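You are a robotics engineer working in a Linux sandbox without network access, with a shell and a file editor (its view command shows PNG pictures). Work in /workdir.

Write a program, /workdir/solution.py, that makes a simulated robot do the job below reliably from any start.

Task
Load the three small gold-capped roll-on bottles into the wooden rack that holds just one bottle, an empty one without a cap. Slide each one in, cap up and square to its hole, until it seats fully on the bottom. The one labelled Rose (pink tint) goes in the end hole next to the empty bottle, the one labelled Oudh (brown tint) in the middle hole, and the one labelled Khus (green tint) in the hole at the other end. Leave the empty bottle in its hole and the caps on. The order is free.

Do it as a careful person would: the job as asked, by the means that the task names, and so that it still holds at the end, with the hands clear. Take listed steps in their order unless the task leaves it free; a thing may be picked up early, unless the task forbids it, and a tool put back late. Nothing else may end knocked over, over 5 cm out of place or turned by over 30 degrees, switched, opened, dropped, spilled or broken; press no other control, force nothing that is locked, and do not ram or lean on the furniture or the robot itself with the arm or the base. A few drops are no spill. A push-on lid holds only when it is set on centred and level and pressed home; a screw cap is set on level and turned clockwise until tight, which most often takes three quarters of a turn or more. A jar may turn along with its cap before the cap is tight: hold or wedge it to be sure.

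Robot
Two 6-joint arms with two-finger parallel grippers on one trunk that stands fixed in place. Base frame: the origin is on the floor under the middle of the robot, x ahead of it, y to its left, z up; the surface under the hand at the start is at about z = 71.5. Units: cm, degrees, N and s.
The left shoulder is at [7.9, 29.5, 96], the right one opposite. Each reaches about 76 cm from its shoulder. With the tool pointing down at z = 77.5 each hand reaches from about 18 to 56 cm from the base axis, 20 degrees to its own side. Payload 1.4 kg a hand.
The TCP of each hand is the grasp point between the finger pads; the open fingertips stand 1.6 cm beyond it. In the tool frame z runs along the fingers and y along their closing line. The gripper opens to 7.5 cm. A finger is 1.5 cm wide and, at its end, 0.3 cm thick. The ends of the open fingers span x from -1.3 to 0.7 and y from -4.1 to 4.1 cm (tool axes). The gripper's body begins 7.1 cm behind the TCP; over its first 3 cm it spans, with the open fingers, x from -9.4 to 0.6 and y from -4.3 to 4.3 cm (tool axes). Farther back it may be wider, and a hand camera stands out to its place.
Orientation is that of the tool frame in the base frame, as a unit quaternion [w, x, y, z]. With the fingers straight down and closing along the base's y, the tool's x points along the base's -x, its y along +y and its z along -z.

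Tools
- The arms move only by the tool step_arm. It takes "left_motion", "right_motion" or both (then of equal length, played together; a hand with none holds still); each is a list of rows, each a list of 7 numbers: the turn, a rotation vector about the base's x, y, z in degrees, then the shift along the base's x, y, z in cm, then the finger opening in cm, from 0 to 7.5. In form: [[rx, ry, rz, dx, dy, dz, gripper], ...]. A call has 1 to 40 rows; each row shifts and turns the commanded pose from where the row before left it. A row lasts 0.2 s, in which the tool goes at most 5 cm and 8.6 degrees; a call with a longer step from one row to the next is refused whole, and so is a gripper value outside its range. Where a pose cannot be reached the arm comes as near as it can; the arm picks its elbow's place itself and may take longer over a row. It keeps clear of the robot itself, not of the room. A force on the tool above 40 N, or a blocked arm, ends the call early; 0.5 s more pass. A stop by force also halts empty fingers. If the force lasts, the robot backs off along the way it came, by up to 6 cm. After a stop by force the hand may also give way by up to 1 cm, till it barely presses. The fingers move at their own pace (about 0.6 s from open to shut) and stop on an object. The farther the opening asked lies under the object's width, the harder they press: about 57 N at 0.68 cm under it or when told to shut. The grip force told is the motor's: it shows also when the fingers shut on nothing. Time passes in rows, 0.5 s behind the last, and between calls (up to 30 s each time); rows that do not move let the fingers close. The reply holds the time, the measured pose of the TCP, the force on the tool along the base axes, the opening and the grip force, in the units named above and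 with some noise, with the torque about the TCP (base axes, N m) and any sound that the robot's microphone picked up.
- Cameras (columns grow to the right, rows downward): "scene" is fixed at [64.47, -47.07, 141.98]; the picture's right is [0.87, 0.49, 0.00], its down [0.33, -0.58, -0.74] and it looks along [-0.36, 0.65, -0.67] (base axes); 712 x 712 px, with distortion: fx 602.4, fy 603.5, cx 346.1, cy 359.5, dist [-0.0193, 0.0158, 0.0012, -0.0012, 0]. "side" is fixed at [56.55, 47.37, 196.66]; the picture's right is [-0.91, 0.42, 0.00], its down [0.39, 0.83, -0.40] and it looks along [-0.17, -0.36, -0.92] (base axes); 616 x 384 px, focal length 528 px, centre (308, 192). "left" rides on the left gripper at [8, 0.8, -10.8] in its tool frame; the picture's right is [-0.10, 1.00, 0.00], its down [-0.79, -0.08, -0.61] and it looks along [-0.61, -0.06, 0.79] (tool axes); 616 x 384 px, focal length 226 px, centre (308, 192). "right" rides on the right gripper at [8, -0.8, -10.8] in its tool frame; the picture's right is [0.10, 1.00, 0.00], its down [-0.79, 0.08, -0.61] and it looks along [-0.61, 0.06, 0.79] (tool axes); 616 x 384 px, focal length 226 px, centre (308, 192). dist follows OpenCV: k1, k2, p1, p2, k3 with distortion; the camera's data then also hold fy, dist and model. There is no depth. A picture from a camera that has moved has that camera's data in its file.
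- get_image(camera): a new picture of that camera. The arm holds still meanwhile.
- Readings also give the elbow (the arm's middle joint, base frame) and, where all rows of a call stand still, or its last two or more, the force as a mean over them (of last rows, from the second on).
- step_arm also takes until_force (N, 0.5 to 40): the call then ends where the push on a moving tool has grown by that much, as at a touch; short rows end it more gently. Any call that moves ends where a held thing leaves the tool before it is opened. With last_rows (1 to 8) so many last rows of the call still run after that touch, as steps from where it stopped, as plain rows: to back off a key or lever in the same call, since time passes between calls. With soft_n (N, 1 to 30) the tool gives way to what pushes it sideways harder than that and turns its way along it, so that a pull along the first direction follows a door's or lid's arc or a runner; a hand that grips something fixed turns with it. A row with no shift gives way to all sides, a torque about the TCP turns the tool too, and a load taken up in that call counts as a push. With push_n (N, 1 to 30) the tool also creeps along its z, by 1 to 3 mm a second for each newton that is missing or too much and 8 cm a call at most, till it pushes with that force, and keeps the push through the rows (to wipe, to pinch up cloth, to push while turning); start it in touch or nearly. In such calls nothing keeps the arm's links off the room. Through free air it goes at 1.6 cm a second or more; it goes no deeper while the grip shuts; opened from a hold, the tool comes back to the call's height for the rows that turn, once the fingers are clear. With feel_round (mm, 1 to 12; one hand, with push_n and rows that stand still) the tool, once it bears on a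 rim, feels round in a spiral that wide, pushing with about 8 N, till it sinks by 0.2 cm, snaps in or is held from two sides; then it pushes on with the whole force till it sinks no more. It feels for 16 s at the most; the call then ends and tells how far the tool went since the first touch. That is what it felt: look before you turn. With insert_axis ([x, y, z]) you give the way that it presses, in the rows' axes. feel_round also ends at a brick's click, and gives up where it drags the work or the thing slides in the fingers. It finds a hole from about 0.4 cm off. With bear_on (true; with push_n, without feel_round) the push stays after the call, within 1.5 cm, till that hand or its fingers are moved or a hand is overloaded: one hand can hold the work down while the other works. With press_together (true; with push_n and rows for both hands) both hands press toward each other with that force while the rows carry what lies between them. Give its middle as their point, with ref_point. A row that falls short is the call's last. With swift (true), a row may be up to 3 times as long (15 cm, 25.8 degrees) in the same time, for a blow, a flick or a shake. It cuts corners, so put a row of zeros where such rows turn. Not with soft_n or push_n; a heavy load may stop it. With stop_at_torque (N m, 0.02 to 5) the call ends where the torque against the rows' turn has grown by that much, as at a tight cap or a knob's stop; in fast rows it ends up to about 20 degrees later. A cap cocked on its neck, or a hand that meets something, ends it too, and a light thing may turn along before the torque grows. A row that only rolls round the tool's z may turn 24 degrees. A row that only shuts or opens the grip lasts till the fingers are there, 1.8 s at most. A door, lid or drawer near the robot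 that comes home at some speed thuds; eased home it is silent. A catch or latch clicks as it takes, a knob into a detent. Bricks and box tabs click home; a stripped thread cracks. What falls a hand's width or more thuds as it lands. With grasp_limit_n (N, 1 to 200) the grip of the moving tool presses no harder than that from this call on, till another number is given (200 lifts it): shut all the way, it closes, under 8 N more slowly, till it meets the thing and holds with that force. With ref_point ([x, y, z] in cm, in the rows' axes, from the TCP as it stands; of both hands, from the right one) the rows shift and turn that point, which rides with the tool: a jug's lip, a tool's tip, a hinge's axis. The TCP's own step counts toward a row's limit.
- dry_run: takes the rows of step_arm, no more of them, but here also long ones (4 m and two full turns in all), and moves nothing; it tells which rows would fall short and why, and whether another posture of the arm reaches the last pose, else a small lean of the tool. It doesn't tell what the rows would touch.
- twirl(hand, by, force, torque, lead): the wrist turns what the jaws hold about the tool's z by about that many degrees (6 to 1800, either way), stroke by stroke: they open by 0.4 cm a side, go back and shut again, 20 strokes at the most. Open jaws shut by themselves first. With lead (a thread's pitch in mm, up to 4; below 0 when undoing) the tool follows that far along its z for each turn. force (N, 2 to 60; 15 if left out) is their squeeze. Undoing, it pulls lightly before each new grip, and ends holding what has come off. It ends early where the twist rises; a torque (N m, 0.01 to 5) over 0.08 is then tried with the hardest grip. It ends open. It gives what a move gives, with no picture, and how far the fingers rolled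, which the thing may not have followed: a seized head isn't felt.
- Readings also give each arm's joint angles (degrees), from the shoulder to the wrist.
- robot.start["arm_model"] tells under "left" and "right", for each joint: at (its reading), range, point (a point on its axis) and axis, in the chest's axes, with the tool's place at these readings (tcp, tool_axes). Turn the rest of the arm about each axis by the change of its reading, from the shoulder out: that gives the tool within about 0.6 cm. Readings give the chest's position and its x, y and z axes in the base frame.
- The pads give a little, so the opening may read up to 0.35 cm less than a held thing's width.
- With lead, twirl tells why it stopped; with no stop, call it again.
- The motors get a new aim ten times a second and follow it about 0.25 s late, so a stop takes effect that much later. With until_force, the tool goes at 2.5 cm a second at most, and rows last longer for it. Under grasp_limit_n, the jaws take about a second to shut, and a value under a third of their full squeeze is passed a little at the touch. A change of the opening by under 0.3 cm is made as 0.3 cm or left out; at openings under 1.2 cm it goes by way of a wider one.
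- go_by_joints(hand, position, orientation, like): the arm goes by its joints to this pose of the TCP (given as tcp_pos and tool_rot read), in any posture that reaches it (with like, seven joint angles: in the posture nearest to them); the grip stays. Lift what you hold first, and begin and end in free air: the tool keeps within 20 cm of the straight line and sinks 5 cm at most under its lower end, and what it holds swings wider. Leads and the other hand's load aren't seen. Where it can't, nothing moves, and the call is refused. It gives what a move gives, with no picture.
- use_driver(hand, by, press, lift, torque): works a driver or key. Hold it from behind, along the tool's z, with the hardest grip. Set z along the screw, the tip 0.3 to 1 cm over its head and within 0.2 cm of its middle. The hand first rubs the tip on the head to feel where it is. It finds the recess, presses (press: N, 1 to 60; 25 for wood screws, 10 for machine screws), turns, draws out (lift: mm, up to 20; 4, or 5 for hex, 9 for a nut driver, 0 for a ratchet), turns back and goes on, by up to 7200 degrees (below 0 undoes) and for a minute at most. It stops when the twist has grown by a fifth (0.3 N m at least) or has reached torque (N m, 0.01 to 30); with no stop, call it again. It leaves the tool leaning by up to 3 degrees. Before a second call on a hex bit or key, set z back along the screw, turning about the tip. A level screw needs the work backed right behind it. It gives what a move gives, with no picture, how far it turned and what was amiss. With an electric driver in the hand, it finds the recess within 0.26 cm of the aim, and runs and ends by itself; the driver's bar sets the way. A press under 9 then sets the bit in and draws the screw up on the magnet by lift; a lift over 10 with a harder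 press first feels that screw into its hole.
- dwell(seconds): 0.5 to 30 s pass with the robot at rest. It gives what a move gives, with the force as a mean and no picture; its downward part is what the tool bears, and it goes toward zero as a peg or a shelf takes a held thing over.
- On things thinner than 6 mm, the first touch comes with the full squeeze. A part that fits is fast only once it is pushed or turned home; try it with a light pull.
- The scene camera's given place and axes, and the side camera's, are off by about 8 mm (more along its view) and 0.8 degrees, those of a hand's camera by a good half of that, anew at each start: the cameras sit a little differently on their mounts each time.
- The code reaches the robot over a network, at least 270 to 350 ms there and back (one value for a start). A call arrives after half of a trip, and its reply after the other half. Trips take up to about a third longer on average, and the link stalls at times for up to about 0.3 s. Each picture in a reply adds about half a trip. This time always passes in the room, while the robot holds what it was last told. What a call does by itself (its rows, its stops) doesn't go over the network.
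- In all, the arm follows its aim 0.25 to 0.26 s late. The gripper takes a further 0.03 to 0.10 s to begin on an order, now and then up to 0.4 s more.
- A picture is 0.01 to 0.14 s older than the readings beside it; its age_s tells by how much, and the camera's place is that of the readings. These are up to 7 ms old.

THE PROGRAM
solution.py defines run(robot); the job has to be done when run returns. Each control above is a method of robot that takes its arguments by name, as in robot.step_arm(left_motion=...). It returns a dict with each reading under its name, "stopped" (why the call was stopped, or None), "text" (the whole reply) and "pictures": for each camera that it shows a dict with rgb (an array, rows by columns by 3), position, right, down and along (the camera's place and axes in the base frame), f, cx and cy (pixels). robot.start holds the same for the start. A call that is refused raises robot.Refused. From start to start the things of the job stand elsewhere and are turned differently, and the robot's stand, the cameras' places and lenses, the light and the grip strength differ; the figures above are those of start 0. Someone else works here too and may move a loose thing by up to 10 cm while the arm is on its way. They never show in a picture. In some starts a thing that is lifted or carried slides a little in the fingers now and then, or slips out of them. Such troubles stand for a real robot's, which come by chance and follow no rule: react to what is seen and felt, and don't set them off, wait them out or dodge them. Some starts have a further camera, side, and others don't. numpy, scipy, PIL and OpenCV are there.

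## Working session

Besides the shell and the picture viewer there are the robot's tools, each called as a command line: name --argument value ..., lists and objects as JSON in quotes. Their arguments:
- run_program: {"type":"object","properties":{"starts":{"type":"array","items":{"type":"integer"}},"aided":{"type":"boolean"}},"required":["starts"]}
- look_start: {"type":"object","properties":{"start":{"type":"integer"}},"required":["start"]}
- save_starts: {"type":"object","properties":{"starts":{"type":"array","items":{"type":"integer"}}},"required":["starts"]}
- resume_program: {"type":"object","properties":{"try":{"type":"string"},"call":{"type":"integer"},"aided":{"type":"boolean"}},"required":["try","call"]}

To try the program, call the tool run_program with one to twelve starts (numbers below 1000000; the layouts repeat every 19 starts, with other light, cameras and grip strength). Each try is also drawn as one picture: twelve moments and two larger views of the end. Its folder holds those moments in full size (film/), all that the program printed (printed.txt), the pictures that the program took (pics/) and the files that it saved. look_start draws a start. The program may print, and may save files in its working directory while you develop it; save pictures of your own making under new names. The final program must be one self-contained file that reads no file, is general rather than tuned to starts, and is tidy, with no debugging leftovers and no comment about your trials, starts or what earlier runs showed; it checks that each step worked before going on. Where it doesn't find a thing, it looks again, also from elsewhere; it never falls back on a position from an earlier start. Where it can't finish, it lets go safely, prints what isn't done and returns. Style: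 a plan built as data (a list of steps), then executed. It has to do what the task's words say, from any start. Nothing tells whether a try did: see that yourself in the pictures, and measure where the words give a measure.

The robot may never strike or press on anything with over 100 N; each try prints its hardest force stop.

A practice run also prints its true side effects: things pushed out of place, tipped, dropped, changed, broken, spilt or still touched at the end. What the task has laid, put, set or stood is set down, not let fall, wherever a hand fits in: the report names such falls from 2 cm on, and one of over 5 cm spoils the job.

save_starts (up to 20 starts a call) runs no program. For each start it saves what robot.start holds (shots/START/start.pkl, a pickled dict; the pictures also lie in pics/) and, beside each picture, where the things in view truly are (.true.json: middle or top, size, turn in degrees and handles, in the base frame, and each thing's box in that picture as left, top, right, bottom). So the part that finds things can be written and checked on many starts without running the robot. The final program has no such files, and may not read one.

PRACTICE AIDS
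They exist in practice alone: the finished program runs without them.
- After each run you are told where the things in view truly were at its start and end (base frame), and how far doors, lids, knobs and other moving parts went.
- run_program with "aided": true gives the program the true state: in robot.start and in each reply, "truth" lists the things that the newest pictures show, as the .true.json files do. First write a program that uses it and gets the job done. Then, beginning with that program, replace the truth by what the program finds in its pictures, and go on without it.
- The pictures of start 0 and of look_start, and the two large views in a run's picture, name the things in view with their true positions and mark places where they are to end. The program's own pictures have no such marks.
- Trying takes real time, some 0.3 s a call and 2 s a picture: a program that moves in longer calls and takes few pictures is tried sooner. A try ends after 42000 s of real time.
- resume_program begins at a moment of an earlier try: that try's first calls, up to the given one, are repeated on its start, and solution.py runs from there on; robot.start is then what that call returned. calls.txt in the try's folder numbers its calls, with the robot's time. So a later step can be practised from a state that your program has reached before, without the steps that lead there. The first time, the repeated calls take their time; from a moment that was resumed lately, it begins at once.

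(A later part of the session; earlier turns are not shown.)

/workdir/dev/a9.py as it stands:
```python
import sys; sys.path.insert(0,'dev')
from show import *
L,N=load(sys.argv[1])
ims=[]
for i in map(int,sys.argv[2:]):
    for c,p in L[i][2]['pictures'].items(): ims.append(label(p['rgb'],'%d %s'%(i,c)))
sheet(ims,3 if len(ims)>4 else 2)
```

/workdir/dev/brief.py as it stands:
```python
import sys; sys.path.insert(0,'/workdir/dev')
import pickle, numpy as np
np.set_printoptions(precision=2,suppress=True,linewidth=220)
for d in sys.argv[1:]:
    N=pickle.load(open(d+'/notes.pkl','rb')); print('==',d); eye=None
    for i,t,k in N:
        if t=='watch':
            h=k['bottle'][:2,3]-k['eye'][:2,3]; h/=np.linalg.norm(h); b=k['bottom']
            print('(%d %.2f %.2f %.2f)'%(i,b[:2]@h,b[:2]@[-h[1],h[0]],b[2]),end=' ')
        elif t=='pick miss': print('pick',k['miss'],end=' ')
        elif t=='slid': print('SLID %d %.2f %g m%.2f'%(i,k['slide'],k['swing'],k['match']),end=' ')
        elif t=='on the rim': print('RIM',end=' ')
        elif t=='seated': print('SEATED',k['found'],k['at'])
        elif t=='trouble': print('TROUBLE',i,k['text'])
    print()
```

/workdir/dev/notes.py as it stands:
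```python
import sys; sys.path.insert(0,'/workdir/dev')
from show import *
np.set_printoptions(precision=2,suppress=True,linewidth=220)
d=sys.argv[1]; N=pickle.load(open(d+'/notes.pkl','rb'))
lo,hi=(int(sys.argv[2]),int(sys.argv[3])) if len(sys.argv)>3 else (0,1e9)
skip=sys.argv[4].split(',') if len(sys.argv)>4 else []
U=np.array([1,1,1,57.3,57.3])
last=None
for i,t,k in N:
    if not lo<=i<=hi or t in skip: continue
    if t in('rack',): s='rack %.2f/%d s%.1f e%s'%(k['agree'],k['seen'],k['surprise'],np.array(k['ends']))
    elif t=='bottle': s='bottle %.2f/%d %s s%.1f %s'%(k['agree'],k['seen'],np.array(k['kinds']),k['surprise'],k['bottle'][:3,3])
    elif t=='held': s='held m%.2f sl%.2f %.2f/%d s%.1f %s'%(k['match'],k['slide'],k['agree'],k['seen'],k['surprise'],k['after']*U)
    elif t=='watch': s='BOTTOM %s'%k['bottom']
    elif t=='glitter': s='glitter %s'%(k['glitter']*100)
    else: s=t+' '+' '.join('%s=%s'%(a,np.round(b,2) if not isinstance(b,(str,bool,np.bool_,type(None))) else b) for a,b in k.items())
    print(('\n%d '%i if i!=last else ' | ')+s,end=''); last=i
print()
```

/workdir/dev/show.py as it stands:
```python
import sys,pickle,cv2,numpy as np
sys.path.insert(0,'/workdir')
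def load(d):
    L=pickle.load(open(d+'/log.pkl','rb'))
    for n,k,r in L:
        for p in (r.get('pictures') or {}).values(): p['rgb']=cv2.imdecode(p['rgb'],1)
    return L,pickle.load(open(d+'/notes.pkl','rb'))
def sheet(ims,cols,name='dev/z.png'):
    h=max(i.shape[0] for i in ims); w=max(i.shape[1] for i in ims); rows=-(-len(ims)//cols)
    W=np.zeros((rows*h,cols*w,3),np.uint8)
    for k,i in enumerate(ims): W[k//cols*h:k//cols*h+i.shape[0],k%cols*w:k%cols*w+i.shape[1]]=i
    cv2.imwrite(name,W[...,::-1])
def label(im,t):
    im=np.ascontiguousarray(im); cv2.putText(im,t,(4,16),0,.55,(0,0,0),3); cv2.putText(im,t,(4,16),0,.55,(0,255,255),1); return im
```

run_program --starts '[7,4,5,20,21,22,25,26]' --aided true

```text
start 7: the program ran to its end; ended at 286 s after 195 calls; force stops 0; side effects: none; picture: runs/010_start7/film.png
truly, at the start (base frame, cm): labelled roll-on bottle middle [72.8, 19.1, 74.8], turned -135.0 degrees; first sales rack hole top [51.8, -2.0, 72.3], turned -135.0 degrees; labelled roll-on bottle middle [63.6, 14.1, 74.8], turned -135.0 degrees; third sales rack hole top [46.7, -7.1, 72.3], turned -135.0 degrees; labelled roll-on bottle middle [58.7, 4.9, 74.8], turned -135.0 degrees; fifth sales rack hole top [41.6, -12.2, 72.3], turned -135.0 degrees; roll-on bottle middle [49.2, -4.5, 75.6], turned -135.0 degrees; sales rack middle [46.7, -7.1, 73.0], turned -135.0 degrees; tester card middle [44.5, -36.1, 71.5], turned -131.0 degrees; gold cap middle [58.7, 4.9, 78.1], turned -135.0 degrees; gold cap middle [63.6, 14.1, 78.1], turned -135.0 degrees; tester card middle [38.2, -43.8, 71.5], turned -140.0 degrees; felt pen middle [65.4, -14.3, 71.9], turned -37.0 degrees; syringe plunger middle [69.8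, -19.8, 72.4], slid to -0.0 (shut 0.0, open 5.8); gold cap middle [72.8, 19.1, 78.1], turned -135.0 degrees; syringe middle [71.2, -18.6, 72.4], turned -141.0 degrees
truly, at the end (base frame, cm): labelled roll-on bottle middle [51.9, -2.1, 75.6], turned -134.0 degrees; first sales rack hole top [51.8, -2.0, 72.3], turned -134.0 degrees; labelled roll-on bottle middle [46.9, -7.3, 75.6], turned -145.0 degrees; third sales rack hole top [46.7, -7.1, 72.3], turned -134.0 degrees; labelled roll-on bottle middle [41.8, -12.5, 75.6], turned -135.0 degrees; fifth sales rack hole top [41.7, -12.3, 72.3], turned -134.0 degrees; roll-on bottle middle [49.3, -4.5, 75.6], turned -134.0 degrees; small glass beaker middle [29.0, -54.4, 74.4], turned -135.0 degrees; sponge middle [22.3, -64.0, 72.8]; tester card middle [38.2, -43.8, 71.5], turned -140.0 degrees; small steel funnel middle [39.2, -58.3, 73.5], turned -135.0 degrees; atomiser button middle [42.4, -69.3, 81.3], slid to -0.0 (shut 0.0, open 0.6); tester card middle [44.5, -36.1, 71.5], turned -131.0 degrees; rose water atomiser middle [42.4, -69.3, 75.8], turned -135.0 degrees; kitchen scale middle [12.7, -77.1, 72.4], turned -135.0 degrees
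truly, parts that move: syringe plunger slides from 0 (shut) to 58 (open) mm: -0 at the start, -0 to -0 on the way, -0 at the end; atomiser button slides from 0 (shut) to 6 (open) mm: -0 at the start, -0 to -0 on the way, -0 at the end
Khus: left hand, tilt 30, heading -46
Oudh: left hand, tilt 34, heading -36
Rose: left hand, tilt 50, heading -9
All three bottles are seated.

start 4: the program ran to its end; ended at 296 s after 391 calls; force stops 0; side effects: none; picture: runs/010_start4/film.png
truly, at the start (base frame, cm): labelled roll-on bottle middle [55.2, 8.5, 74.8], turned -135.0 degrees; first sales rack hole top [34.1, -12.6, 72.3], turned -135.0 degrees; labelled roll-on bottle middle [46.0, 3.5, 74.8], turned -135.0 degrees; third sales rack hole top [29.0, -17.7, 72.3], turned -135.0 degrees; labelled roll-on bottle middle [41.0, -5.7, 74.8], turned -135.0 degrees; fifth sales rack hole top [23.9, -22.8, 72.3], turned -135.0 degrees; roll-on bottle middle [31.5, -15.1, 75.6], turned -135.0 degrees; sales rack middle [29.0, -17.7, 73.0], turned -135.0 degrees; gold cap middle [41.0, -5.7, 78.1], turned -135.0 degrees; felt pen middle [47.7, -25.0, 71.9], turned -37.0 degrees; syringe plunger middle [52.1, -30.4, 72.4], slid to -0.0 (shut 0.0, open 5.8); syringe middle [53.5, -29.3, 72.4], turned -141.0 degrees; gold cap middle [46.0, 3.5, 78.1], turned -135.0 degrees; tester card middle [26.9, -46.7, 71.5], turned -131.0 degrees; roller plug middle [57.0, -14.5, 72.5], turned 62.0 degrees; roll-on bottle middle [55.7, -52.4, 87.8], turned -115.0 degrees
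truly, at the end (base frame, cm): labelled roll-on bottle middle [34.3, -12.8, 75.6], turned -143.0 degrees; first sales rack hole top [34.2, -12.7, 72.3], turned -135.0 degrees; labelled roll-on bottle middle [29.1, -17.9, 75.6], turned -135.0 degrees; third sales rack hole top [29.0, -17.7, 72.3], turned -135.0 degrees; labelled roll-on bottle middle [24.0, -22.9, 75.6], turned -135.0 degrees; fifth sales rack hole top [23.9, -22.8, 72.3], turned -135.0 degrees; roll-on bottle middle [31.6, -15.2, 75.6], turned -135.0 degrees; tester card middle [26.9, -46.7, 71.5], turned -131.0 degrees; tester card middle [20.5, -54.4, 71.5], turned -140.0 degrees; gold cap middle [24.0, -22.9, 78.9], turned -135.0 degrees; small glass beaker middle [11.3, -65.1, 74.4], turned -135.0 degrees; small steel funnel middle [21.6, -68.9, 73.5], turned -135.0 degrees; roll-on bottle middle [55.7, -52.4, 87.8], turned -115.0 degrees; gold cap middle [29.1, -17.9, 78.9], turned -135.0 degrees; atomiser button middle [24.7, -79.9, 81.3], slid to -0.0 (shut 0.0, open 0.6); black screw cap middle [60.0, -52.0, 85.8], turned -135.0 degrees
truly, parts that move: syringe plunger slides from 0 (shut) to 58 (open) mm: -0 at the start, -0 to -0 on the way, -0 at the end; atomiser button slides from 0 (shut) to 6 (open) mm: -0 at the start, -0 to -0 on the way, -0 at the end
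Khus: left hand, tilt 30, heading -84
Oudh: left hand, tilt 30, heading -42
Rose: left hand, tilt 30, heading -42
All three bottles are seated.

start 5: the program ran to its end; ended at 220 s after 152 calls; force stops 0; side effects: none; picture: runs/010_start5/film.png
truly, at the start (base frame, cm): labelled roll-on bottle middle [62.2, 15.6, 74.8], turned -135.0 degrees; first sales rack hole top [41.2, -5.5, 72.3], turned -135.0 degrees; labelled roll-on bottle middle [53.0, 10.6, 74.8], turned -135.0 degrees; third sales rack hole top [36.1, -10.6, 72.3], turned -135.0 degrees; labelled roll-on bottle middle [48.1, 1.4, 74.8], turned -135.0 degrees; fifth sales rack hole top [31.0, -15.7, 72.3], turned -135.0 degrees; roll-on bottle middle [38.6, -8.1, 75.6], turned -135.0 degrees; sales rack middle [36.1, -10.6, 73.0], turned -135.0 degrees; gold cap middle [48.1, 1.4, 78.1], turned -135.0 degrees; gold cap middle [53.0, 10.6, 78.1], turned -135.0 degrees; felt pen middle [54.8, -17.9, 71.9], turned -37.0 degrees; tester card middle [33.9, -39.6, 71.5], turned -131.0 degrees; syringe plunger middle [59.2, -23.3, 72.4], slid to -0.0 (shut 0.0, open 5.8); gold cap middle [62.2, 15.6, 78.1], turned -135.0 degrees; syringe middle [60.6, -22.2, 72.4], turned -141.0 degrees; roller plug middle [64.0, -7.4, 72.5], turned 62.0 degrees
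truly, at the end (base frame, cm): labelled roll-on bottle middle [41.3, -5.7, 75.6], turned -137.0 degrees; first sales rack hole top [41.2, -5.6, 72.3], turned -135.0 degrees; labelled roll-on bottle middle [36.3, -10.8, 75.6], turned -135.0 degrees; third sales rack hole top [36.1, -10.7, 72.3], turned -135.0 degrees; labelled roll-on bottle middle [31.1, -16.0, 75.6], turned -135.0 degrees; fifth sales rack hole top [31.0, -15.8, 72.3], turned -135.0 degrees; roll-on bottle middle [38.7, -8.1, 75.6], turned -135.0 degrees; small glass beaker middle [18.4, -58.0, 74.4], turned -135.0 degrees; tester card middle [27.6, -47.4, 71.5], turned -140.0 degrees; tester card middle [33.9, -39.6, 71.5], turned -131.0 degrees; small steel funnel middle [28.6, -61.9, 73.5], turned -135.0 degrees; atomiser button middle [31.8, -72.8, 81.3], slid to -0.0 (shut 0.0, open 0.6); sponge middle [11.7, -67.5, 72.8]; rose water atomiser middle [31.8, -72.8, 75.8], turned -135.0 degrees; gold cap middle [31.1, -16.0, 78.9], turned -135.0 degrees; roll-on bottle middle [62.7, -45.3, 87.8], turned -115.0 degrees
truly, parts that move: syringe plunger slides from 0 (shut) to 58 (open) mm: -0 at the start, -0 to -0 on the way, -0 at the end; atomiser button slides from 0 (shut) to 6 (open) mm: -0 at the start, -0 to -0 on the way, -0 at the end
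Khus: left hand, tilt 30, heading -45
Oudh: left hand, tilt 30, heading -43
Rose: left hand, tilt 30, heading -45
All three bottles are seated.

start 20: the program ran to its end; ended at 288 s after 196 calls; force stops 0; side effects: none; picture: runs/010_start20/film.png
truly, at the start (base frame, cm): labelled roll-on bottle middle [65.8, 4.9, 74.8], turned -135.0 degrees; first sales rack hole top [44.7, -16.1, 72.3], turned -135.0 degrees; labelled roll-on bottle middle [56.6, 0.0, 74.8], turned -135.0 degrees; third sales rack hole top [39.6, -21.2, 72.3], turned -135.0 degrees; labelled roll-on bottle middle [51.6, -9.2, 74.8], turned -135.0 degrees; fifth sales rack hole top [34.5, -26.3, 72.3], turned -135.0 degrees; roll-on bottle middle [42.1, -18.7, 75.6], turned -135.0 degrees; sales rack middle [39.6, -21.2, 73.0], turned -135.0 degrees; gold cap middle [51.6, -9.2, 78.1], turned -135.0 degrees; felt pen middle [58.4, -28.5, 71.9], turned -37.0 degrees; tester card middle [37.5, -50.2, 71.5], turned -131.0 degrees; gold cap middle [56.6, 0.0, 78.1], turned -135.0 degrees; syringe plunger middle [62.7, -33.9, 72.4], slid to -0.0 (shut 0.0, open 5.8); syringe middle [64.2, -32.8, 72.4], turned -141.0 degrees
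truly, at the end (base frame, cm): labelled roll-on bottle middle [44.8, -16.2, 75.6], turned -134.0 degrees; first sales rack hole top [44.7, -16.0, 72.3], turned -134.0 degrees; labelled roll-on bottle middle [39.8, -21.3, 75.6], turned -138.0 degrees; third sales rack hole top [39.7, -21.2, 72.3], turned -134.0 degrees; labelled roll-on bottle middle [34.8, -26.5, 75.6], turned -134.0 degrees; fifth sales rack hole top [34.6, -26.3, 72.3], turned -134.0 degrees; roll-on bottle middle [42.2, -18.6, 75.6], turned -134.0 degrees; tester card middle [31.1, -58.0, 71.5], turned -140.0 degrees; tester card middle [37.5, -50.2, 71.5], turned -131.0 degrees; gold cap middle [34.8, -26.5, 78.9], turned -134.0 degrees; small glass beaker middle [21.9, -68.6, 74.4], turned -135.0 degrees; small steel funnel middle [32.2, -72.5, 73.5], turned -135.0 degrees; gold cap middle [39.8, -21.3, 78.9], turned -138.0 degrees; sponge middle [15.2, -78.1, 72.8]; sales rack middle [39.7, -21.2, 73.0], turned -134.0 degrees; atomiser button middle [35.4, -83.4, 81.3], slid to -0.0 (shut 0.0, open 0.6)
truly, parts that move: syringe plunger slides from 0 (shut) to 58 (open) mm: -0 at the start, -0 to -0 on the way, -0 at the end; atomiser button slides from 0 (shut) to 6 (open) mm: -0 at the start, -0 to -0 on the way, -0 at the end
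Khus: left hand, tilt 42, heading -42
Oudh: left hand, tilt 38, heading -42
Rose: left hand, tilt 42, heading -24
All three bottles are seated.

start 21: the program ran to its end; ended at 709 s after 1495 calls; force stops 0; side effects: none; picture: runs/010_start21/film.png
truly, at the start (base frame, cm): labelled roll-on bottle middle [55.2, 15.6, 74.8], turned -135.0 degrees; first sales rack hole top [34.1, -5.5, 72.3], turned -135.0 degrees; labelled roll-on bottle middle [46.0, 10.6, 74.8], turned -135.0 degrees; third sales rack hole top [29.0, -10.6, 72.3], turned -135.0 degrees; labelled roll-on bottle middle [41.0, 1.4, 74.8], turned -135.0 degrees; fifth sales rack hole top [23.9, -15.7, 72.3], turned -135.0 degrees; roll-on bottle middle [31.5, -8.1, 75.6], turned -135.0 degrees; sales rack middle [29.0, -10.6, 73.0], turned -135.0 degrees; gold cap middle [41.0, 1.4, 78.1], turned -135.0 degrees; gold cap middle [46.0, 10.6, 78.1], turned -135.0 degrees; felt pen middle [47.8, -17.9, 71.9], turned -37.0 degrees; syringe plunger middle [52.1, -23.3, 72.4], slid to -0.0 (shut 0.0, open 5.8); syringe middle [53.5, -22.2, 72.4], turned -141.0 degrees; roller plug middle [57.0, -7.4, 72.5], turned 62.0 degrees; tester card middle [26.9, -39.6, 71.5], turned -131.0 degrees; steel plug dish middle [58.7, -8.5, 72.3], turned -135.0 degrees
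truly, at the end (base frame, cm): labelled roll-on bottle middle [34.3, -6.0, 75.6], turned -136.0 degrees; first sales rack hole top [34.2, -5.8, 72.3], turned -134.0 degrees; labelled roll-on bottle middle [29.2, -11.2, 75.6], turned -150.0 degrees; third sales rack hole top [29.2, -10.9, 72.3], turned -134.0 degrees; labelled roll-on bottle middle [24.2, -16.3, 75.6], turned -134.0 degrees; fifth sales rack hole top [24.2, -16.1, 72.3], turned -134.0 degrees; roll-on bottle middle [31.7, -8.3, 75.6], turned -134.0 degrees; tester card middle [20.5, -47.4, 71.5], turned -140.0 degrees; tester card middle [26.9, -39.6, 71.5], turned -131.0 degrees; small glass beaker middle [11.3, -58.0, 74.4], turned -135.0 degrees; small steel funnel middle [21.6, -61.9, 73.5], turned -135.0 degrees; atomiser button middle [24.8, -72.8, 81.3], slid to -0.0 (shut 0.0, open 0.6); roll-on bottle middle [55.7, -45.3, 87.8], turned -115.0 degrees; rose water atomiser middle [24.8, -72.8, 75.8], turned -135.0 degrees; gold cap middle [24.2, -16.3, 78.9], turned -134.0 degrees; black screw cap middle [60.0, -45.0, 85.8], turned -135.0 degrees
truly, parts that move: syringe plunger slides from 0 (shut) to 58 (open) mm: -0 at the start, -0 to -0 on the way, -0 at the end; atomiser button slides from 0 (shut) to 6 (open) mm: -0 at the start, -0 to -0 on the way, -0 at the end
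Khus: left hand, tilt 46, heading -88
Oudh: left hand, tilt 30, heading -44
Rose: left hand, tilt 30, heading -45
All three bottles are seated.

start 22: the program ran to its end; ended at 211 s after 155 calls; force stops 0; side effects: none; picture: runs/010_start22/film.png
truly, at the start (base frame, cm): labelled roll-on bottle middle [62.2, 8.5, 74.8], turned -135.0 degrees; first sales rack hole top [41.2, -12.6, 72.3], turned -135.0 degrees; labelled roll-on bottle middle [53.0, 3.5, 74.8], turned -135.0 degrees; third sales rack hole top [36.1, -17.7, 72.3], turned -135.0 degrees; labelled roll-on bottle middle [48.1, -5.7, 74.8], turned -135.0 degrees; fifth sales rack hole top [31.0, -22.8, 72.3], turned -135.0 degrees; roll-on bottle middle [38.6, -15.1, 75.6], turned -135.0 degrees; sales rack middle [36.1, -17.7, 73.0], turned -135.0 degrees; gold cap middle [48.1, -5.7, 78.1], turned -135.0 degrees; felt pen middle [54.8, -25.0, 71.9], turned -37.0 degrees; tester card middle [33.9, -46.7, 71.5], turned -131.0 degrees; syringe plunger middle [59.2, -30.4, 72.4], slid to -0.0 (shut 0.0, open 5.8); syringe middle [60.6, -29.3, 72.4], turned -141.0 degrees; roller plug middle [64.0, -14.5, 72.5], turned 62.0 degrees; gold cap middle [53.0, 3.5, 78.1], turned -135.0 degrees; tester card middle [27.6, -54.4, 71.5], turned -140.0 degrees
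truly, at the end (base frame, cm): labelled roll-on bottle middle [41.4, -12.8, 75.6], turned -138.0 degrees; first sales rack hole top [41.2, -12.7, 72.3], turned -135.0 degrees; labelled roll-on bottle middle [36.2, -17.9, 75.6], turned -145.0 degrees; third sales rack hole top [36.1, -17.7, 72.3], turned -135.0 degrees; labelled roll-on bottle middle [30.9, -22.5, 75.6], turned -135.0 degrees; fifth sales rack hole top [31.0, -22.8, 72.3], turned -135.0 degrees; roll-on bottle middle [38.7, -15.2, 75.6], turned -135.0 degrees; tester card middle [27.6, -54.4, 71.5], turned -140.0 degrees; tester card middle [33.9, -46.7, 71.5], turned -131.0 degrees; small glass beaker middle [18.4, -65.1, 74.4], turned -135.0 degrees; gold cap middle [30.9, -22.5, 78.9], turned -135.0 degrees; small steel funnel middle [28.6, -68.9, 73.5], turned -135.0 degrees; gold cap middle [36.2, -17.9, 78.9], turned -145.0 degrees; atomiser button middle [31.8, -79.9, 81.3], slid to -0.0 (shut 0.0, open 0.6); sponge middle [11.7, -74.6, 72.8]; sales rack middle [36.1, -17.7, 73.0], turned -135.0 degrees
truly, parts that move: syringe plunger slides from 0 (shut) to 58 (open) mm: -0 at the start, -0 to -0 on the way, -0 at the end; atomiser button slides from 0 (shut) to 6 (open) mm: -0 at the start, -0 to -0 on the way, -0 at the end
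Khus: left hand, tilt 30, heading -41
Oudh: left hand, tilt 30, heading -40
Rose: left hand, tilt 34, heading -42
All three bottles are seated.

start 25: the program ran to its end; ended at 202 s after 135 calls; force stops 0; side effects: none; picture: runs/010_start25/film.png
truly, at the start (base frame, cm): labelled roll-on bottle middle [65.8, 19.1, 74.8], turned -135.0 degrees; first sales rack hole top [44.7, -2.0, 72.3], turned -135.0 degrees; labelled roll-on bottle middle [56.6, 14.1, 74.8], turned -135.0 degrees; third sales rack hole top [39.6, -7.1, 72.3], turned -135.0 degrees; labelled roll-on bottle middle [51.6, 4.9, 74.8], turned -135.0 degrees; fifth sales rack hole top [34.5, -12.2, 72.3], turned -135.0 degrees; roll-on bottle middle [42.1, -4.5, 75.6], turned -135.0 degrees; sales rack middle [39.6, -7.1, 73.0], turned -135.0 degrees; gold cap middle [51.6, 4.9, 78.1], turned -135.0 degrees; gold cap middle [56.6, 14.1, 78.1], turned -135.0 degrees; tester card middle [37.5, -36.1, 71.5], turned -131.0 degrees; felt pen middle [58.4, -14.3, 71.9], turned -37.0 degrees; tester card middle [31.1, -43.8, 71.5], turned -140.0 degrees; syringe plunger middle [62.7, -19.8, 72.4], slid to -0.0 (shut 0.0, open 5.8); gold cap middle [65.8, 19.1, 78.1], turned -135.0 degrees; syringe middle [64.2, -18.6, 72.4], turned -141.0 degrees
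truly, at the end (base frame, cm): labelled roll-on bottle middle [45.1, -2.3, 75.6], turned -136.0 degrees; first sales rack hole top [44.9, -2.2, 72.3], turned -135.0 degrees; labelled roll-on bottle middle [40.0, -7.5, 75.6], turned -135.0 degrees; third sales rack hole top [39.8, -7.3, 72.3], turned -135.0 degrees; labelled roll-on bottle middle [34.9, -12.6, 75.6], turned -135.0 degrees; fifth sales rack hole top [34.8, -12.5, 72.3], turned -135.0 degrees; roll-on bottle middle [42.4, -4.8, 75.6], turned -135.0 degrees; small glass beaker middle [21.9, -54.4, 74.4], turned -135.0 degrees; tester card middle [31.1, -43.8, 71.5], turned -140.0 degrees; small steel funnel middle [32.2, -58.3, 73.5], turned -135.0 degrees; atomiser button middle [35.4, -69.3, 81.3], slid to -0.0 (shut 0.0, open 0.6); sponge middle [15.2, -64.0, 72.8]; tester card middle [37.5, -36.1, 71.5], turned -131.0 degrees; rose water atomiser middle [35.4, -69.3, 75.8], turned -135.0 degrees; gold cap middle [34.9, -12.6, 78.9], turned -135.0 degrees; oil pump middle [36.1, -87.8, 90.4], slid to -0.0 (shut 0.0, open 1.3)
truly, parts that move: syringe plunger slides from 0 (shut) to 58 (open) mm: -0 at the start, -0 to -0 on the way, -0 at the end; atomiser button slides from 0 (shut) to 6 (open) mm: -0 at the start, -0 to -0 on the way, -0 at the end; oil pump slides from 0 (shut) to 13 (open) mm: -0 at the start, -0 to -0 on the way, -0 at the end
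Khus: left hand, tilt 30, heading -49
Oudh: left hand, tilt 30, heading -48
Rose: left hand, tilt 34, heading -40
All three bottles are seated.

start 26: the program ran to its end; ended at 258 s after 160 calls; force stops 0; side effects: none; picture: runs/010_start26/film.png
truly, at the start (base frame, cm): labelled roll-on bottle middle [72.8, 19.1, 74.8], turned -135.0 degrees; first sales rack hole top [51.8, -2.0, 72.3], turned -135.0 degrees; labelled roll-on bottle middle [63.6, 14.1, 74.8], turned -135.0 degrees; third sales rack hole top [46.7, -7.1, 72.3], turned -135.0 degrees; labelled roll-on bottle middle [58.7, 4.9, 74.8], turned -135.0 degrees; fifth sales rack hole top [41.6, -12.2, 72.3], turned -135.0 degrees; roll-on bottle middle [49.2, -4.5, 75.6], turned -135.0 degrees; sales rack middle [46.7, -7.1, 73.0], turned -135.0 degrees; tester card middle [44.5, -36.1, 71.5], turned -131.0 degrees; gold cap middle [58.7, 4.9, 78.1], turned -135.0 degrees; tester card middle [38.2, -43.8, 71.5], turned -140.0 degrees; felt pen middle [65.4, -14.3, 71.9], turned -37.0 degrees
truly, at the end (base frame, cm): labelled roll-on bottle middle [52.4, -2.0, 75.6], turned -135.0 degrees; first sales rack hole top [52.2, -1.8, 72.3], turned -135.0 degrees; labelled roll-on bottle middle [47.3, -7.0, 75.6], turned -139.0 degrees; third sales rack hole top [47.1, -6.9, 72.3], turned -135.0 degrees; labelled roll-on bottle middle [42.2, -12.0, 75.6], turned -136.0 degrees; fifth sales rack hole top [42.0, -11.9, 72.3], turned -135.0 degrees; roll-on bottle middle [49.7, -4.3, 75.6], turned -135.0 degrees; small glass beaker middle [29.0, -54.4, 74.4], turned -135.0 degrees; sponge middle [22.3, -64.0, 72.8]; tester card middle [38.2, -43.8, 71.5], turned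 -140.0 degrees; small steel funnel middle [39.2, -58.3, 73.5], turned -135.0 degrees; atomiser button middle [42.4, -69.3, 81.3], slid to -0.0 (shut 0.0, open 0.6); tester card middle [44.5, -36.1, 71.5], turned -131.0 degrees; rose water atomiser middle [42.4, -69.3, 75.8], turned -135.0 degrees; kitchen scale middle [12.7, -77.1, 72.4], turned -135.0 degrees; kitchen scale tare button middle [2.8, -74.9, 73.4], slid to -0.0 (shut 0.0, open 0.2)
truly, parts that move: atomiser button slides from 0 (shut) to 6 (open) mm: -0 at the start, -0 to -0 on the way, -0 at the end; kitchen scale tare button slides from 0 (shut) to 2 (open) mm: -0 at the start, -0 to -0 on the way, -0 at the end; syringe plunger slides from 0 (shut) to 58 (open) mm: -0 at the start, -0 to -0 on the way, -0 at the end
Khus: right hand, tilt 42, heading 23
Oudh: left hand, tilt 38, heading -35
Rose: left hand, tilt 58, heading -19
load Rose: it is not where it was
Rose: left hand, tilt 50, heading -10
All three bottles are seated.
```

```bash
cd /workdir && python3 dev/brief.py runs/010_start{7,4,5,20,21,22,25,26} | cut -c1-900; python3 dev/notes.py runs/010_start26 0 40 | cut -c1-330
```

```text
== runs/010_start7
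pick [0.09 0.23 0.21] pick [-0.96  0.3  -0.79] pick [0.03 0.03 0.  ] (39 -3.51 -0.55 6.27) (42 -0.32 -0.29 1.70) (44 -0.45 0.04 0.72) (46 -0.12 0.08 0.45) (48 0.10 -0.02 -0.54) (50 0.14 -0.01 -2.07) (52 0.16 -0.01 -2.24) (54 0.16 -0.01 -2.24) SEATED True [ 0.04 -0.1  -2.15]
pick [-0.04  0.18  0.17] pick [-0.31  0.1  -0.18] pick [-0.23  0.08 -0.13] SLID 72 1.25 0 m0.87 (74 -5.69 -0.37 6.66) (77 -0.54 -0.24 1.64) (79 -0.31 0.14 0.88) (81 -0.19 0.04 0.34) (83 0.30 -0.03 0.08) (85 0.48 -0.12 0.07) RIM (87 -0.22 0.01 1.97) (89 0.50 -0.04 1.95) (91 -0.01 0.13 0.94) (93 -0.40 0.06 0.39) (95 -0.33 -0.09 0.40) (97 -0.27 -0.03 0.43) (99 0.12 0.03 -0.35) (101 0.11 0.02 -0.34) RIM (103 0.23 -0.02 1.97) (105 -0.38 0.01 0.94) (107 0.09 0.02 0.76) (109 0.25 -0.02 0.61) (111 -0.02 -0.08 0.48) (113 0.40 -0.00 0.09) (115 0.76 -0.05 0.09) RIM (117 -0.89 0.11 1.55) (119 -0.71 0.02 0.87) (121 -0.44 0.05 0.43) (123 0.20 -0.06 0.08) (125 0.21 -0.05 0.09) RIM (127 0.05 -0.02 1.52) (129 0.84 -0.07 1.99) (131 0.20 0.02 1.01) (133 0.16 -0.00 0.98) (135 0.14 0.01 0.97) (137 0.14 0.02 0.97) (139 0.13 0.03 0.93) (141 0.11 0.05 0.77) (143 0.79 -0.09 0.11) (145 0.78 -0.09 0.12) RIM (147 -
pick [-0.23 -0.11  0.1 ] (173 -10.71 -0.89 6.99) (176 -0.19 -0.02 1.68) (178 -0.25 0.14 0.88) (180 0.04 -0.02 0.59) (182 -0.01 0.02 0.53) (184 -0.08 0.06 -0.87) (186 -0.04 0.04 -2.27) (188 0.23 -0.06 -2.29) SEATED True [-0.03 -0.12 -2.18]
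SEATED True [ 0.08 -0.13 -2.19]
SEATED True [ 0.05 -0.05 -2.16]
SEATED True [-0.02 -0.07 -2.11]

== runs/010_start4
pick [ 0.27 -0.09  0.12] (259 -3.64 -0.19 6.74) (262 -0.09 0.08 1.84) (264 -0.42 -0.13 0.88) (266 -0.27 -0.29 0.20) (268 -0.29 -0.16 0.21) (270 -0.26 0.02 0.21) (272 -0.27 -0.06 0.24) (274 -0.23 -0.08 0.16) (276 -0.22 -0.07 -0.91) (278 0.00 0.01 -2.21) (280 0.02 0.02 -2.22) SEATED True [ 0.08 -0.   -2.2 ]
pick [0.23 0.03 0.17] (318 -3.87 -0.22 6.78) (321 -0.22 0.03 1.67) (323 -0.36 0.12 0.93) (325 -0.51 0.17 0.08) (327 0.62 -0.21 0.68) (329 -0.19 0.04 0.46) (331 0.01 -0.01 -0.76) (333 -0.02 -0.02 -2.23) (335 0.03 -0.04 -2.23) SEATED True [-0.05 -0.03 -2.15]
pick [0.35 0.03 0.2 ] pick [-0.22  0.09 -0.27] pick [-0.26  0.02 -0.24] pick [-0.1   0.05 -0.25] (368 -3.14 -0.13 6.76) (371 -0.24 -0.08 1.70) (373 -0.30 0.19 0.86) (375 -0.38 0.07 0.30) (377 -0.23 0.06 0.28) (379 -0.07 0.01 -0.85) (381 0.05 -0.01 -2.24) (383 0.07 -0.02 -2.24) SEATED True [ 0.09 -0.03 -2.17]
SEATED True [ 0.08 -0.06 -2.26]
SEATED True [ 0.02 -0.05 -2.21]
SEATED True [ 0.09 -0.06 -2.2 ]

== runs/010_start5
pick [0.18 0.15 0.29] pick [0.14 0.03 0.1 ] (52 -3.81 -0.28 6.43) (55 -0.47 -0.14 1.69) (57 -0.86 0.11 0.59) (59 -0.16 0.02 0.72) (61 -0.11 0.04 -0.83) (63 0.09 -0.07 -2.14) (65 0.15 -0.06 -2.23) SEATED True [ 0.04 -0.15 -2.15]
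pick [-0.02  0.13  0.27] pick [ 0.15 -0.01  0.08] (92 -3.80 -0.41 6.79) (95 -0.32 -0.12 1.80) (97 -0.21 0.04 1.09) (99 -0.33 0.02 0.47) (101 -0.24 0.05 0.47) (103 -0.25 0.02 0.45) (105 -0.11 0.06 0.43) (107 -0.08 0.01 -0.75) (109 0.14 -0.03 -2.07) (111 0.16 -0.02 -2.21) SEATED True [ 0.11 -0.1  -2.16]
pick [-0.09  0.12  0.16] pick [-0.08  0.01 -0.02] SLID 129 1.75 0 m0.94 (129 -3.59 -0.52 5.13) (132 -0.30 -0.19 1.75) (134 -0.35 0.16 0.91) (136 -0.02 -0.01 0.67) (138 -0.19 -0.03 -0.77) (140 0.05 -0.01 -2.10) (142 0.16 0.01 -2.26) (144 0.17 0.01 -2.27) SEATED True [ 0.09 -0.08 -2.15]
SEATED True [ 0.09 -0.14 -2.19]
SEATED True [ 0.1  -0.08 -2.17]
SEATED True [-0.07 -0.04 -2.08]

== runs/010_start20
pick [0.11 0.07 0.23] (45 -7.47 -0.02 6.24) (48 -0.45 -0.06 1.27) (50 0.05 0.24 1.44) (52 -0.11 0.24 0.48) (54 -0.04 0.06 0.45) (56 -0.31 0.11 -1.34) (58 0.17 -0.08 -1.94) (60 0.13 -0.06 -2.20) (62 0.16 -0.05 -2.24) SEATED True [ 0.13 -0.13 -2.23]
pick [0.21 0.17 0.24] pick [0.37 0.02 0.16] pick [0.07 0.01 0.1 ] (83 -6.02 -0.22 6.81) (86 -0.42 -0.05 1.72) (88 -0.48 0.06 0.87) (90 0.00 0.05 0.44) (92 0.51 -0.14 0.06) (94 0.54 -0.16 0.05) RIM (96 0.04 0.01 1.62) (98 -0.27 -0.05 1.29) (100 -0.07 -0.02 0.64) (102 -0.62 0.36 0.13) (104 0.22 0.06 0.52) (106 -0.05 0.15 0.35) (108 -0.21 0.21 0.32) (110 -0.21 0.02 0.24) (112 0.00 -0.06 -0.47) (114 -0.16 0.06 -1.08) (116 -0.03 -0.04 -2.21) (118 0.15 -0.06 -2.24) SEATED True [ 0.09 -0.1  -2.2 ]
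pick [ 0.03 -0.02  0.12] (134 -8.01 0.01 6.73) (137 -0.34 -0.06 1.75) (139 -0.36 0.20 0.60) (141 0.16 0.02 0.77) (143 -0.14 0.12 0.59) (145 0.34 -0.25 0.08) (147 0.41 -0.25 0.07) RIM (149 -0.54 0.23 1.01) (151 0.26 -0.08 1.56) (153 0.06 -0.02 0.87) (155 -0.54 0.31 0.05) (157 -0.41 0.20 0.18) (159 -0.14 0.02 0.28) (161 0.23 -0.14 0.07) (163 0.39 -0.21 0.07) RIM (165 -0.44 0.38 1.24) (167 -0.37 0.22 1.32) (169 -0.04 -0.14 0.57) (171 -0.11 -0.08 0.50) (173 0.33 -0.23 0.07) (175 0.43 -0.25 0.06) RIM (177 -0.99 0.65 0.91) (179 -0.08 -0.14 1.63) (181 -0.07 0.02 1.22) (183 -0.32 0.16 0.62) (185 -0.06 -0.04 -0.58) (187 -0.16 0.05 -2.23) (189 0.12 -0.10 -2.20) SEATED True [ 0.04 -0.16 -2.2 ]
SEATED True [ 0.17 -0.09 -2.21]
SEATED True [ 0.1  -0.05 -2.14]
SEATED True [ 0.01 -0.12 -2.13]

== runs/010_start21
pick [ 0.06 -0.12  0.13] pick [-0.15  0.12 -0.13] (1325 -9.17 -0.77 6.76) (1328 -0.41 -0.01 1.65) (1330 -0.35 -0.24 0.88) (1332 -0.21 -0.14 0.36) (1334 -0.19 -0.10 0.39) (1336 0.06 0.05 -0.79) (1338 0.17 -0.01 -2.20) (1340 0.29 0.02 -2.25) SEATED True [ 0.05 -0.29 -2.3 ]
pick [ 0.19 -0.24  0.21] pick [-0.02  0.09 -0.06] (1397 -3.44 -0.37 6.96) (1400 -0.15 -0.13 1.74) (1402 -0.36 0.25 0.83) (1404 -0.07 0.08 0.58) (1406 0.33 0.02 0.07) (1408 0.56 -0.06 0.09) RIM (1410 -0.19 -0.06 1.59) (1412 0.16 0.03 1.35) (1414 -0.03 -0.06 0.72) (1416 -0.13 0.03 0.42) (1418 0.30 0.06 0.08) (1420 0.55 0.10 0.08) RIM (1422 -0.04 -0.02 1.87) (1424 0.29 0.03 1.47) (1426 0.03 0.02 0.69) (1428 0.01 -0.03 0.61) (1430 0.22 0.00 0.09) (1432 0.66 0.04 0.09) RIM (1434 -0.61 -0.08 1.56) (1436 -0.43 0.05 1.13) (1438 -0.41 -0.01 0.46) (1440 -0.20 -0.11 -0.84) (1442 0.12 -0.11 -2.12) (1444 0.13 -0.12 -2.21) SEATED True [-0.01 -0.21 -2.19]
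pick [ 0.01 -0.11  0.28] (1474 -3.84 -0.10 6.93) (1477 -0.37 -0.10 1.65) (1479 -0.31 -0.05 1.02) (1481 -0.10 0.08 0.58) (1483 -0.16 0.08 -1.02) (1485 0.13 -0.10 -2.19) (1487 0.19 -0.10 -2.24) SEATED True [-0.03 -0.14 -2.13]
SEATED True [ 0.05 -0.13 -2.17]
SEATED True [-0.05 -0.14 -2.15]
SEATED True [-0.09 -0.15 -2.12]

== runs/010_start22
pick [ 0.05 -0.02  0.22] (50 -3.33 -0.26 6.53) (53 -0.75 0.13 0.35) (55 -0.50 0.10 1.04) (57 -0.42 0.07 0.49) (59 -0.17 -0.04 0.14) (61 -0.17 -0.02 -0.87) (63 -0.17 0.00 -1.99) (65 -0.14 0.03 -2.23) (67 -0.15 0.03 -2.22) SEATED True [-0.12  0.27 -2.18]
pick [ 0.21 -0.04  0.37] pick [-0.11  0.16  0.05] pick [-0.19  0.18 -0.15] pick [-0.3   0.06 -0.13] SLID 96 1.15 0 m0.91 (99 -3.62 -0.20 6.98) (102 -0.39 -0.16 1.80) (104 -0.37 0.02 1.09) (106 -0.26 0.09 0.38) (108 -0.15 0.08 0.37) (110 -0.18 0.17 -0.79) (112 0.11 0.00 -2.07) (114 0.12 -0.08 -2.24) (116 0.13 -0.07 -2.24) SEATED True [ 0.04 -0.1  -2.16]
pick [-0.11 -0.    0.18] SLID 130 0.70 0 m0.93 (132 -5.15 -0.26 6.85) (135 -0.33 -0.12 1.77) (137 -0.33 -0.07 0.76) (139 -0.49 -0.05 0.24) (141 -0.17 0.01 0.31) (143 -0.04 0.02 -0.90) (145 0.12 -0.03 -2.21) (147 0.14 -0.03 -2.23) SEATED True [ 0.05 -0.03 -2.12]
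SEATED True [-0.02  0.09 -2.37]
SEATED True [ 0.09 -0.07 -2.19]
SEATED True [ 0.04 -0.05 -2.15]

== runs/010_start25
pick [0.1  0.1  0.17] (47 -3.60 -0.10 6.61) (50 -0.28 -0.09 1.75) (52 -0.37 0.07 0.98) (54 -0.40 0.06 0.47) (56 -0.21 0.04 0.42) (58 0.11 0.01 -0.56) (60 -0.01 -0.06 -2.15) (62 0.17 -0.01 -2.25) SEATED True [ 0.04 -0.09 -2.17]
pick [0.12 0.03 0.11] (84 -3.31 -0.11 6.83) (87 -0.35 -0.11 1.68) (89 -0.46 -0.03 0.93) (91 0.02 0.02 0.53) (93 -0.19 0.03 0.38) (95 -0.13 0.04 -0.88) (97 0.04 0.06 -2.19) (99 0.08 0.03 -2.21) SEATED True [ 0.11 -0.05 -2.19]
pick [0.19 0.1  0.2 ] (115 -4.63 -0.31 6.83) (118 -0.40 -0.11 1.69) (120 -1.00 -0.04 0.47) (122 -0.10 0.07 0.73) (124 -0.18 -0.03 -0.85) (126 0.02 -0.00 -2.18) (128 0.04 -0.01 -2.19) SEATED True [ 0.12  0.03 -2.16]
SEATED True [ 0.12 -0.13 -2.22]
SEATED True [ 0.12 -0.06 -2.18]
SEATED True [ 0.07 -0.   -2.16]

== runs/010_start26
pick [0.12 0.27 0.21] pick [-0.71  0.1  -0.45] pick [-0.23  0.01 -0.21] (39 -6.97 0.57 6.53) (42 -0.65 0.10 1.30) (44 -0.63 0.07 0.72) (46 -0.27 -0.06 0.27) (48 -0.21 -0.02 0.32) (50 0.71 0.01 0.08) (52 0.75 0.00 0.08) RIM (54 -0.37 0.05 1.58) (56 0.07 -0.09 1.22) (58 -0.03 -0.02 0.68) (60 -0.19 0.00 0.61) (62 0.05 -0.03 -0.63) (64 -0.17 -0.03 -2.18) (66 0.11 -0.11 -2.22) SEATED True [ 0.12 -0.06 -2.18]
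pick [0.16 0.11 0.26] SLID 93 0.90 0 m0.86 (95 -6.91 -0.37 6.72) (98 -0.33 -0.21 1.90) (100 -0.21 0.07 1.19) (102 -0.00 0.10 0.70) (104 -0.17 0.00 0.29) (106 0.04 -0.03 -0.72) (108 -0.07 -0.01 -2.19) (110 0.06 -0.00 -2.21) SEATED True [ 0.08 -0.02 -2.17]
TROUBLE 116 it is not where it was
pick [-0.04  0.05  0.19] (134 -10.44 -0.46 6.74) (137 -0.38 0.34 1.44) (139 -0.42 0.34 0.64) (141 -0.25 0.08 0.36) (143 -0.19 0.01 0.34) (145 0.08 -0.03 -0.49) (147 0.07 -0.07 -0.74) (149 0.16 -0.03 -2.10) (151 0.13 -0.03 -2.28) (153 0.22 -0.08 -2.28) SEATED True [-0.13 -0.09 -2.18]
SEATED True [ 0.26 -0.08 -2.29]
SEATED True [ 0.11 -0.04 -2.18]
SEATED True [-0.1  -0.05 -2.09]


6 search rack agree=[0.78 0.96 0.61] seen=[205 167 220] surprise=1.66
9 rack 0.92/202 s1.8 e[1.]
12 rack 0.95/210 s1.5 e[1.]
15 rack 0.94/204 s2.1 e[0.83] | glitter [ 4.35  4.07  7.33 16.24  2.81]
19 guess score=1.09 at=[60.75  5.   71.5 ] axis=[0. 0. 1.] | bottle 0.84/63 [1.   0.81 0.71 1.   0.86] s3.3 [60.54  4.86 71.38] | tint tint=[ 0.22 -0.58] at=[60.54  4.86 71.38]
21 guess score=1.05 at=[65.5 14.  71.5] axis=[0. 0. 1.] | bottle 0.84/63 [1.   0.95 0.71 0.86 0.71] s2.8 [65.48 14.02 71.38] | tint tint=[-0.25 -0.8 ] at=[65.48 14.02 71.38]
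23 guess score=0.81 at=[75.   18.75 71.5 ] axis=[0. 0. 1.] | bottle 0.73/56 [1.   0.76 0.71 0.   0.57] s3.5 [75.15 18.9  71.38] | tint tint=[-0.27 -0.31] at=[75.15 18.9  71.38]
25 rack 0.00/0 s0.0 e[] | bottle 0.84/63 [1.   0.86 0.93 1.   0.57] s2.7 [60.62  4.62 71.27]
27 rack 0.00/0 s0.0 e[] | bottle 0.92/63 [1.   0.95 0.79 1.   0.93] s2.7 [60.6   4.62 71.27]
29 rack 0.94/18 s1.7 e[1.] | bottle 0.82/56 [0.86 0.95 0.86 0.   0.57] s3.8 [60.56  4.66 71.28] | pick miss miss=[0.12 0.27 0.21]
31 rack 0.97/32 s3.2 e[1.] | bottle 0.75/56 [0.43 0.95 0.79 0.   0.57] s3.5 [60.55  4.67 71.28] | pick miss miss=[-0.71  0.1  -0.45]
33 rack 0.76/25 s1.7 e[1.] | bottle 0.80/56 [1.   0.95 0.71 0.   0.57] s3.0 [60.55  4.68 71.28] | pick miss miss=[-0.23  0.01 -0.21]
35 bottle 0.86/37 [1.   1.   0.79 0.   0.83] s2.4 [60.52  4.69 71.28]
37 held m0.91 sl-0.00 0.87/38 s2.8 [-0.11  0.04  6.26 41.3  -0.43]
39 held m0.92 sl-0.00 0.82/38 s2.9 [-0.1   0.01  6.25 41.26 -0.58] | rack 0.75/220 s2.4 e[1.  0.5] | BOTTOM [-6.47 -2.65  6.53]
```

```bash
cd /workdir && python3 dev/notes.py runs/010_start26 66 134 held,watch| cut -c1-420 | grep -v BOTTOM; python3 dev/a9.py runs/010_start26 116 120
```

```text
66 rack 0.82/179 s2.8 e[1.]
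70 rack 0.79/220 s2.1 e[1.   0.83] | bottle 0.92/50 [1.   0.9  0.71 1.   1.  ] s2.3 [ 43.82 -12.17  72.32] | seated found=True at=[ 0.12 -0.06 -2.18]
74 search rack agree=[0.92 0.7  0.75] seen=[220 220 220] surprise=1.73
77 rack 0.92/220 s1.8 e[1. 1.]
80 rack 0.91/220 s2.2 e[0.5 1. ]
83 rack 0.96/220 s2.1 e[1. 1.]
85 rack 0.94/84 s1.8 e[1.] | bottle 0.30/63 [0.   0.14 0.36 0.86 0.36] s3.3 [65.37 14.06 71.31] | guess score=1.06 at=[63.98 13.52 71.5 ] axis=[0. 0. 1.] | bottle 0.95/63 [1.   0.95 1.   1.   0.86] s2.9 [63.89 13.56 71.44] | tint tint=[-0.3  -0.84] at=[63.89 13.56 71.44]
87 rack 0.98/63 s1.7 e[1.] | bottle 0.95/63 [0.86 1.   1.   1.   0.86] s3.1 [63.86 13.56 71.44]
89 rack 1.00/54 s1.0 e[1.] | bottle 0.93/56 [0.71 0.95 1.   0.   0.93] s2.8 [63.86 13.56 71.44] | pick miss miss=[0.16 0.11 0.26]
91 bottle 0.95/40 [1.   1.   1.   0.   0.86] s2.6 [63.81 13.45 71.44]
93 slid match=0.86 slide=0.9 swing=0.0
95 rack 0.93/220 s2.0 e[1. 1.]
98 rack 0.90/220 s2.2 e[1. 1.]
100 rack 0.91/220 s1.8 e[1. 1.]
102 rack 0.90/220 s2.2 e[1. 1.]
104 rack 0.91/220 s2.0 e[1. 1.]
106 rack 0.89/220 s1.9 e[1. 1.]
108 rack 0.91/220 s2.1 e[1. 1.]
110 rack 0.91/220 s2.0 e[1. 1.]
114 rack 0.90/220 s2.5 e[1. 1.] | bottle 0.96/50 [0.86 0.95 1.   1.   1.  ] s2.5 [47.2  -7.31 72.37] | seated found=True at=[ 0.08 -0.02 -2.17]
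116 rack 0.00/0 s0.0 e[] | bottle 0.38/56 [1.   0.33 0.43 0.   0.07] s2.8 [75.32 18.82 71.32] | guess score=0.97 at=[74.15 18.15 71.5 ] axis=[0. 0. 1.] | bottle 0.49/63 [1.   0.29 0.43 0.29 0.71] s4.7 [74.43 18.05 71.43] | guess score=0.17 at=[77.15 18.4  71.5 ] axis=[0. 0. 1.] | guess score=0.02 at=[76.15 21.65 71.5 ] axis=[0. 0. 1.] | guess score=-0.33 at=[72.15 15.9  71.5 ] axis=[0. 0. 1.] | guess score=0.97 at=[7
122 guess score=1.06 at=[73.25 18.   71.5 ] axis=[0. 0. 1.] | bottle 0.89/63 [1.   0.86 0.79 1.   0.93] s3.0 [73.09 18.21 71.44] | tint tint=[-0.23 -0.26] at=[73.09 18.21 71.44]
124 rack 0.00/0 s0.0 e[] | bottle 0.89/63 [1.   1.   0.86 1.   0.64] s3.0 [73.09 18.22 71.38]
126 rack 0.00/0 s0.0 e[] | bottle 0.79/56 [1.   0.9  0.79 0.   0.5 ] s3.5 [73.09 18.27 71.38]
128 rack 0.00/0 s0.0 e[] | bottle 0.84/56 [0.71 0.81 1.   0.   0.79] s3.6 [73.13 18.3  71.38] | pick miss miss=[-0.04  0.05  0.19]
130 bottle 0.88/40 [0.67 1.   1.   0.   0.79] s3.0 [73.13 18.34 71.38]
134 rack 0.91/217 s1.8 e[1.   0.83]
```

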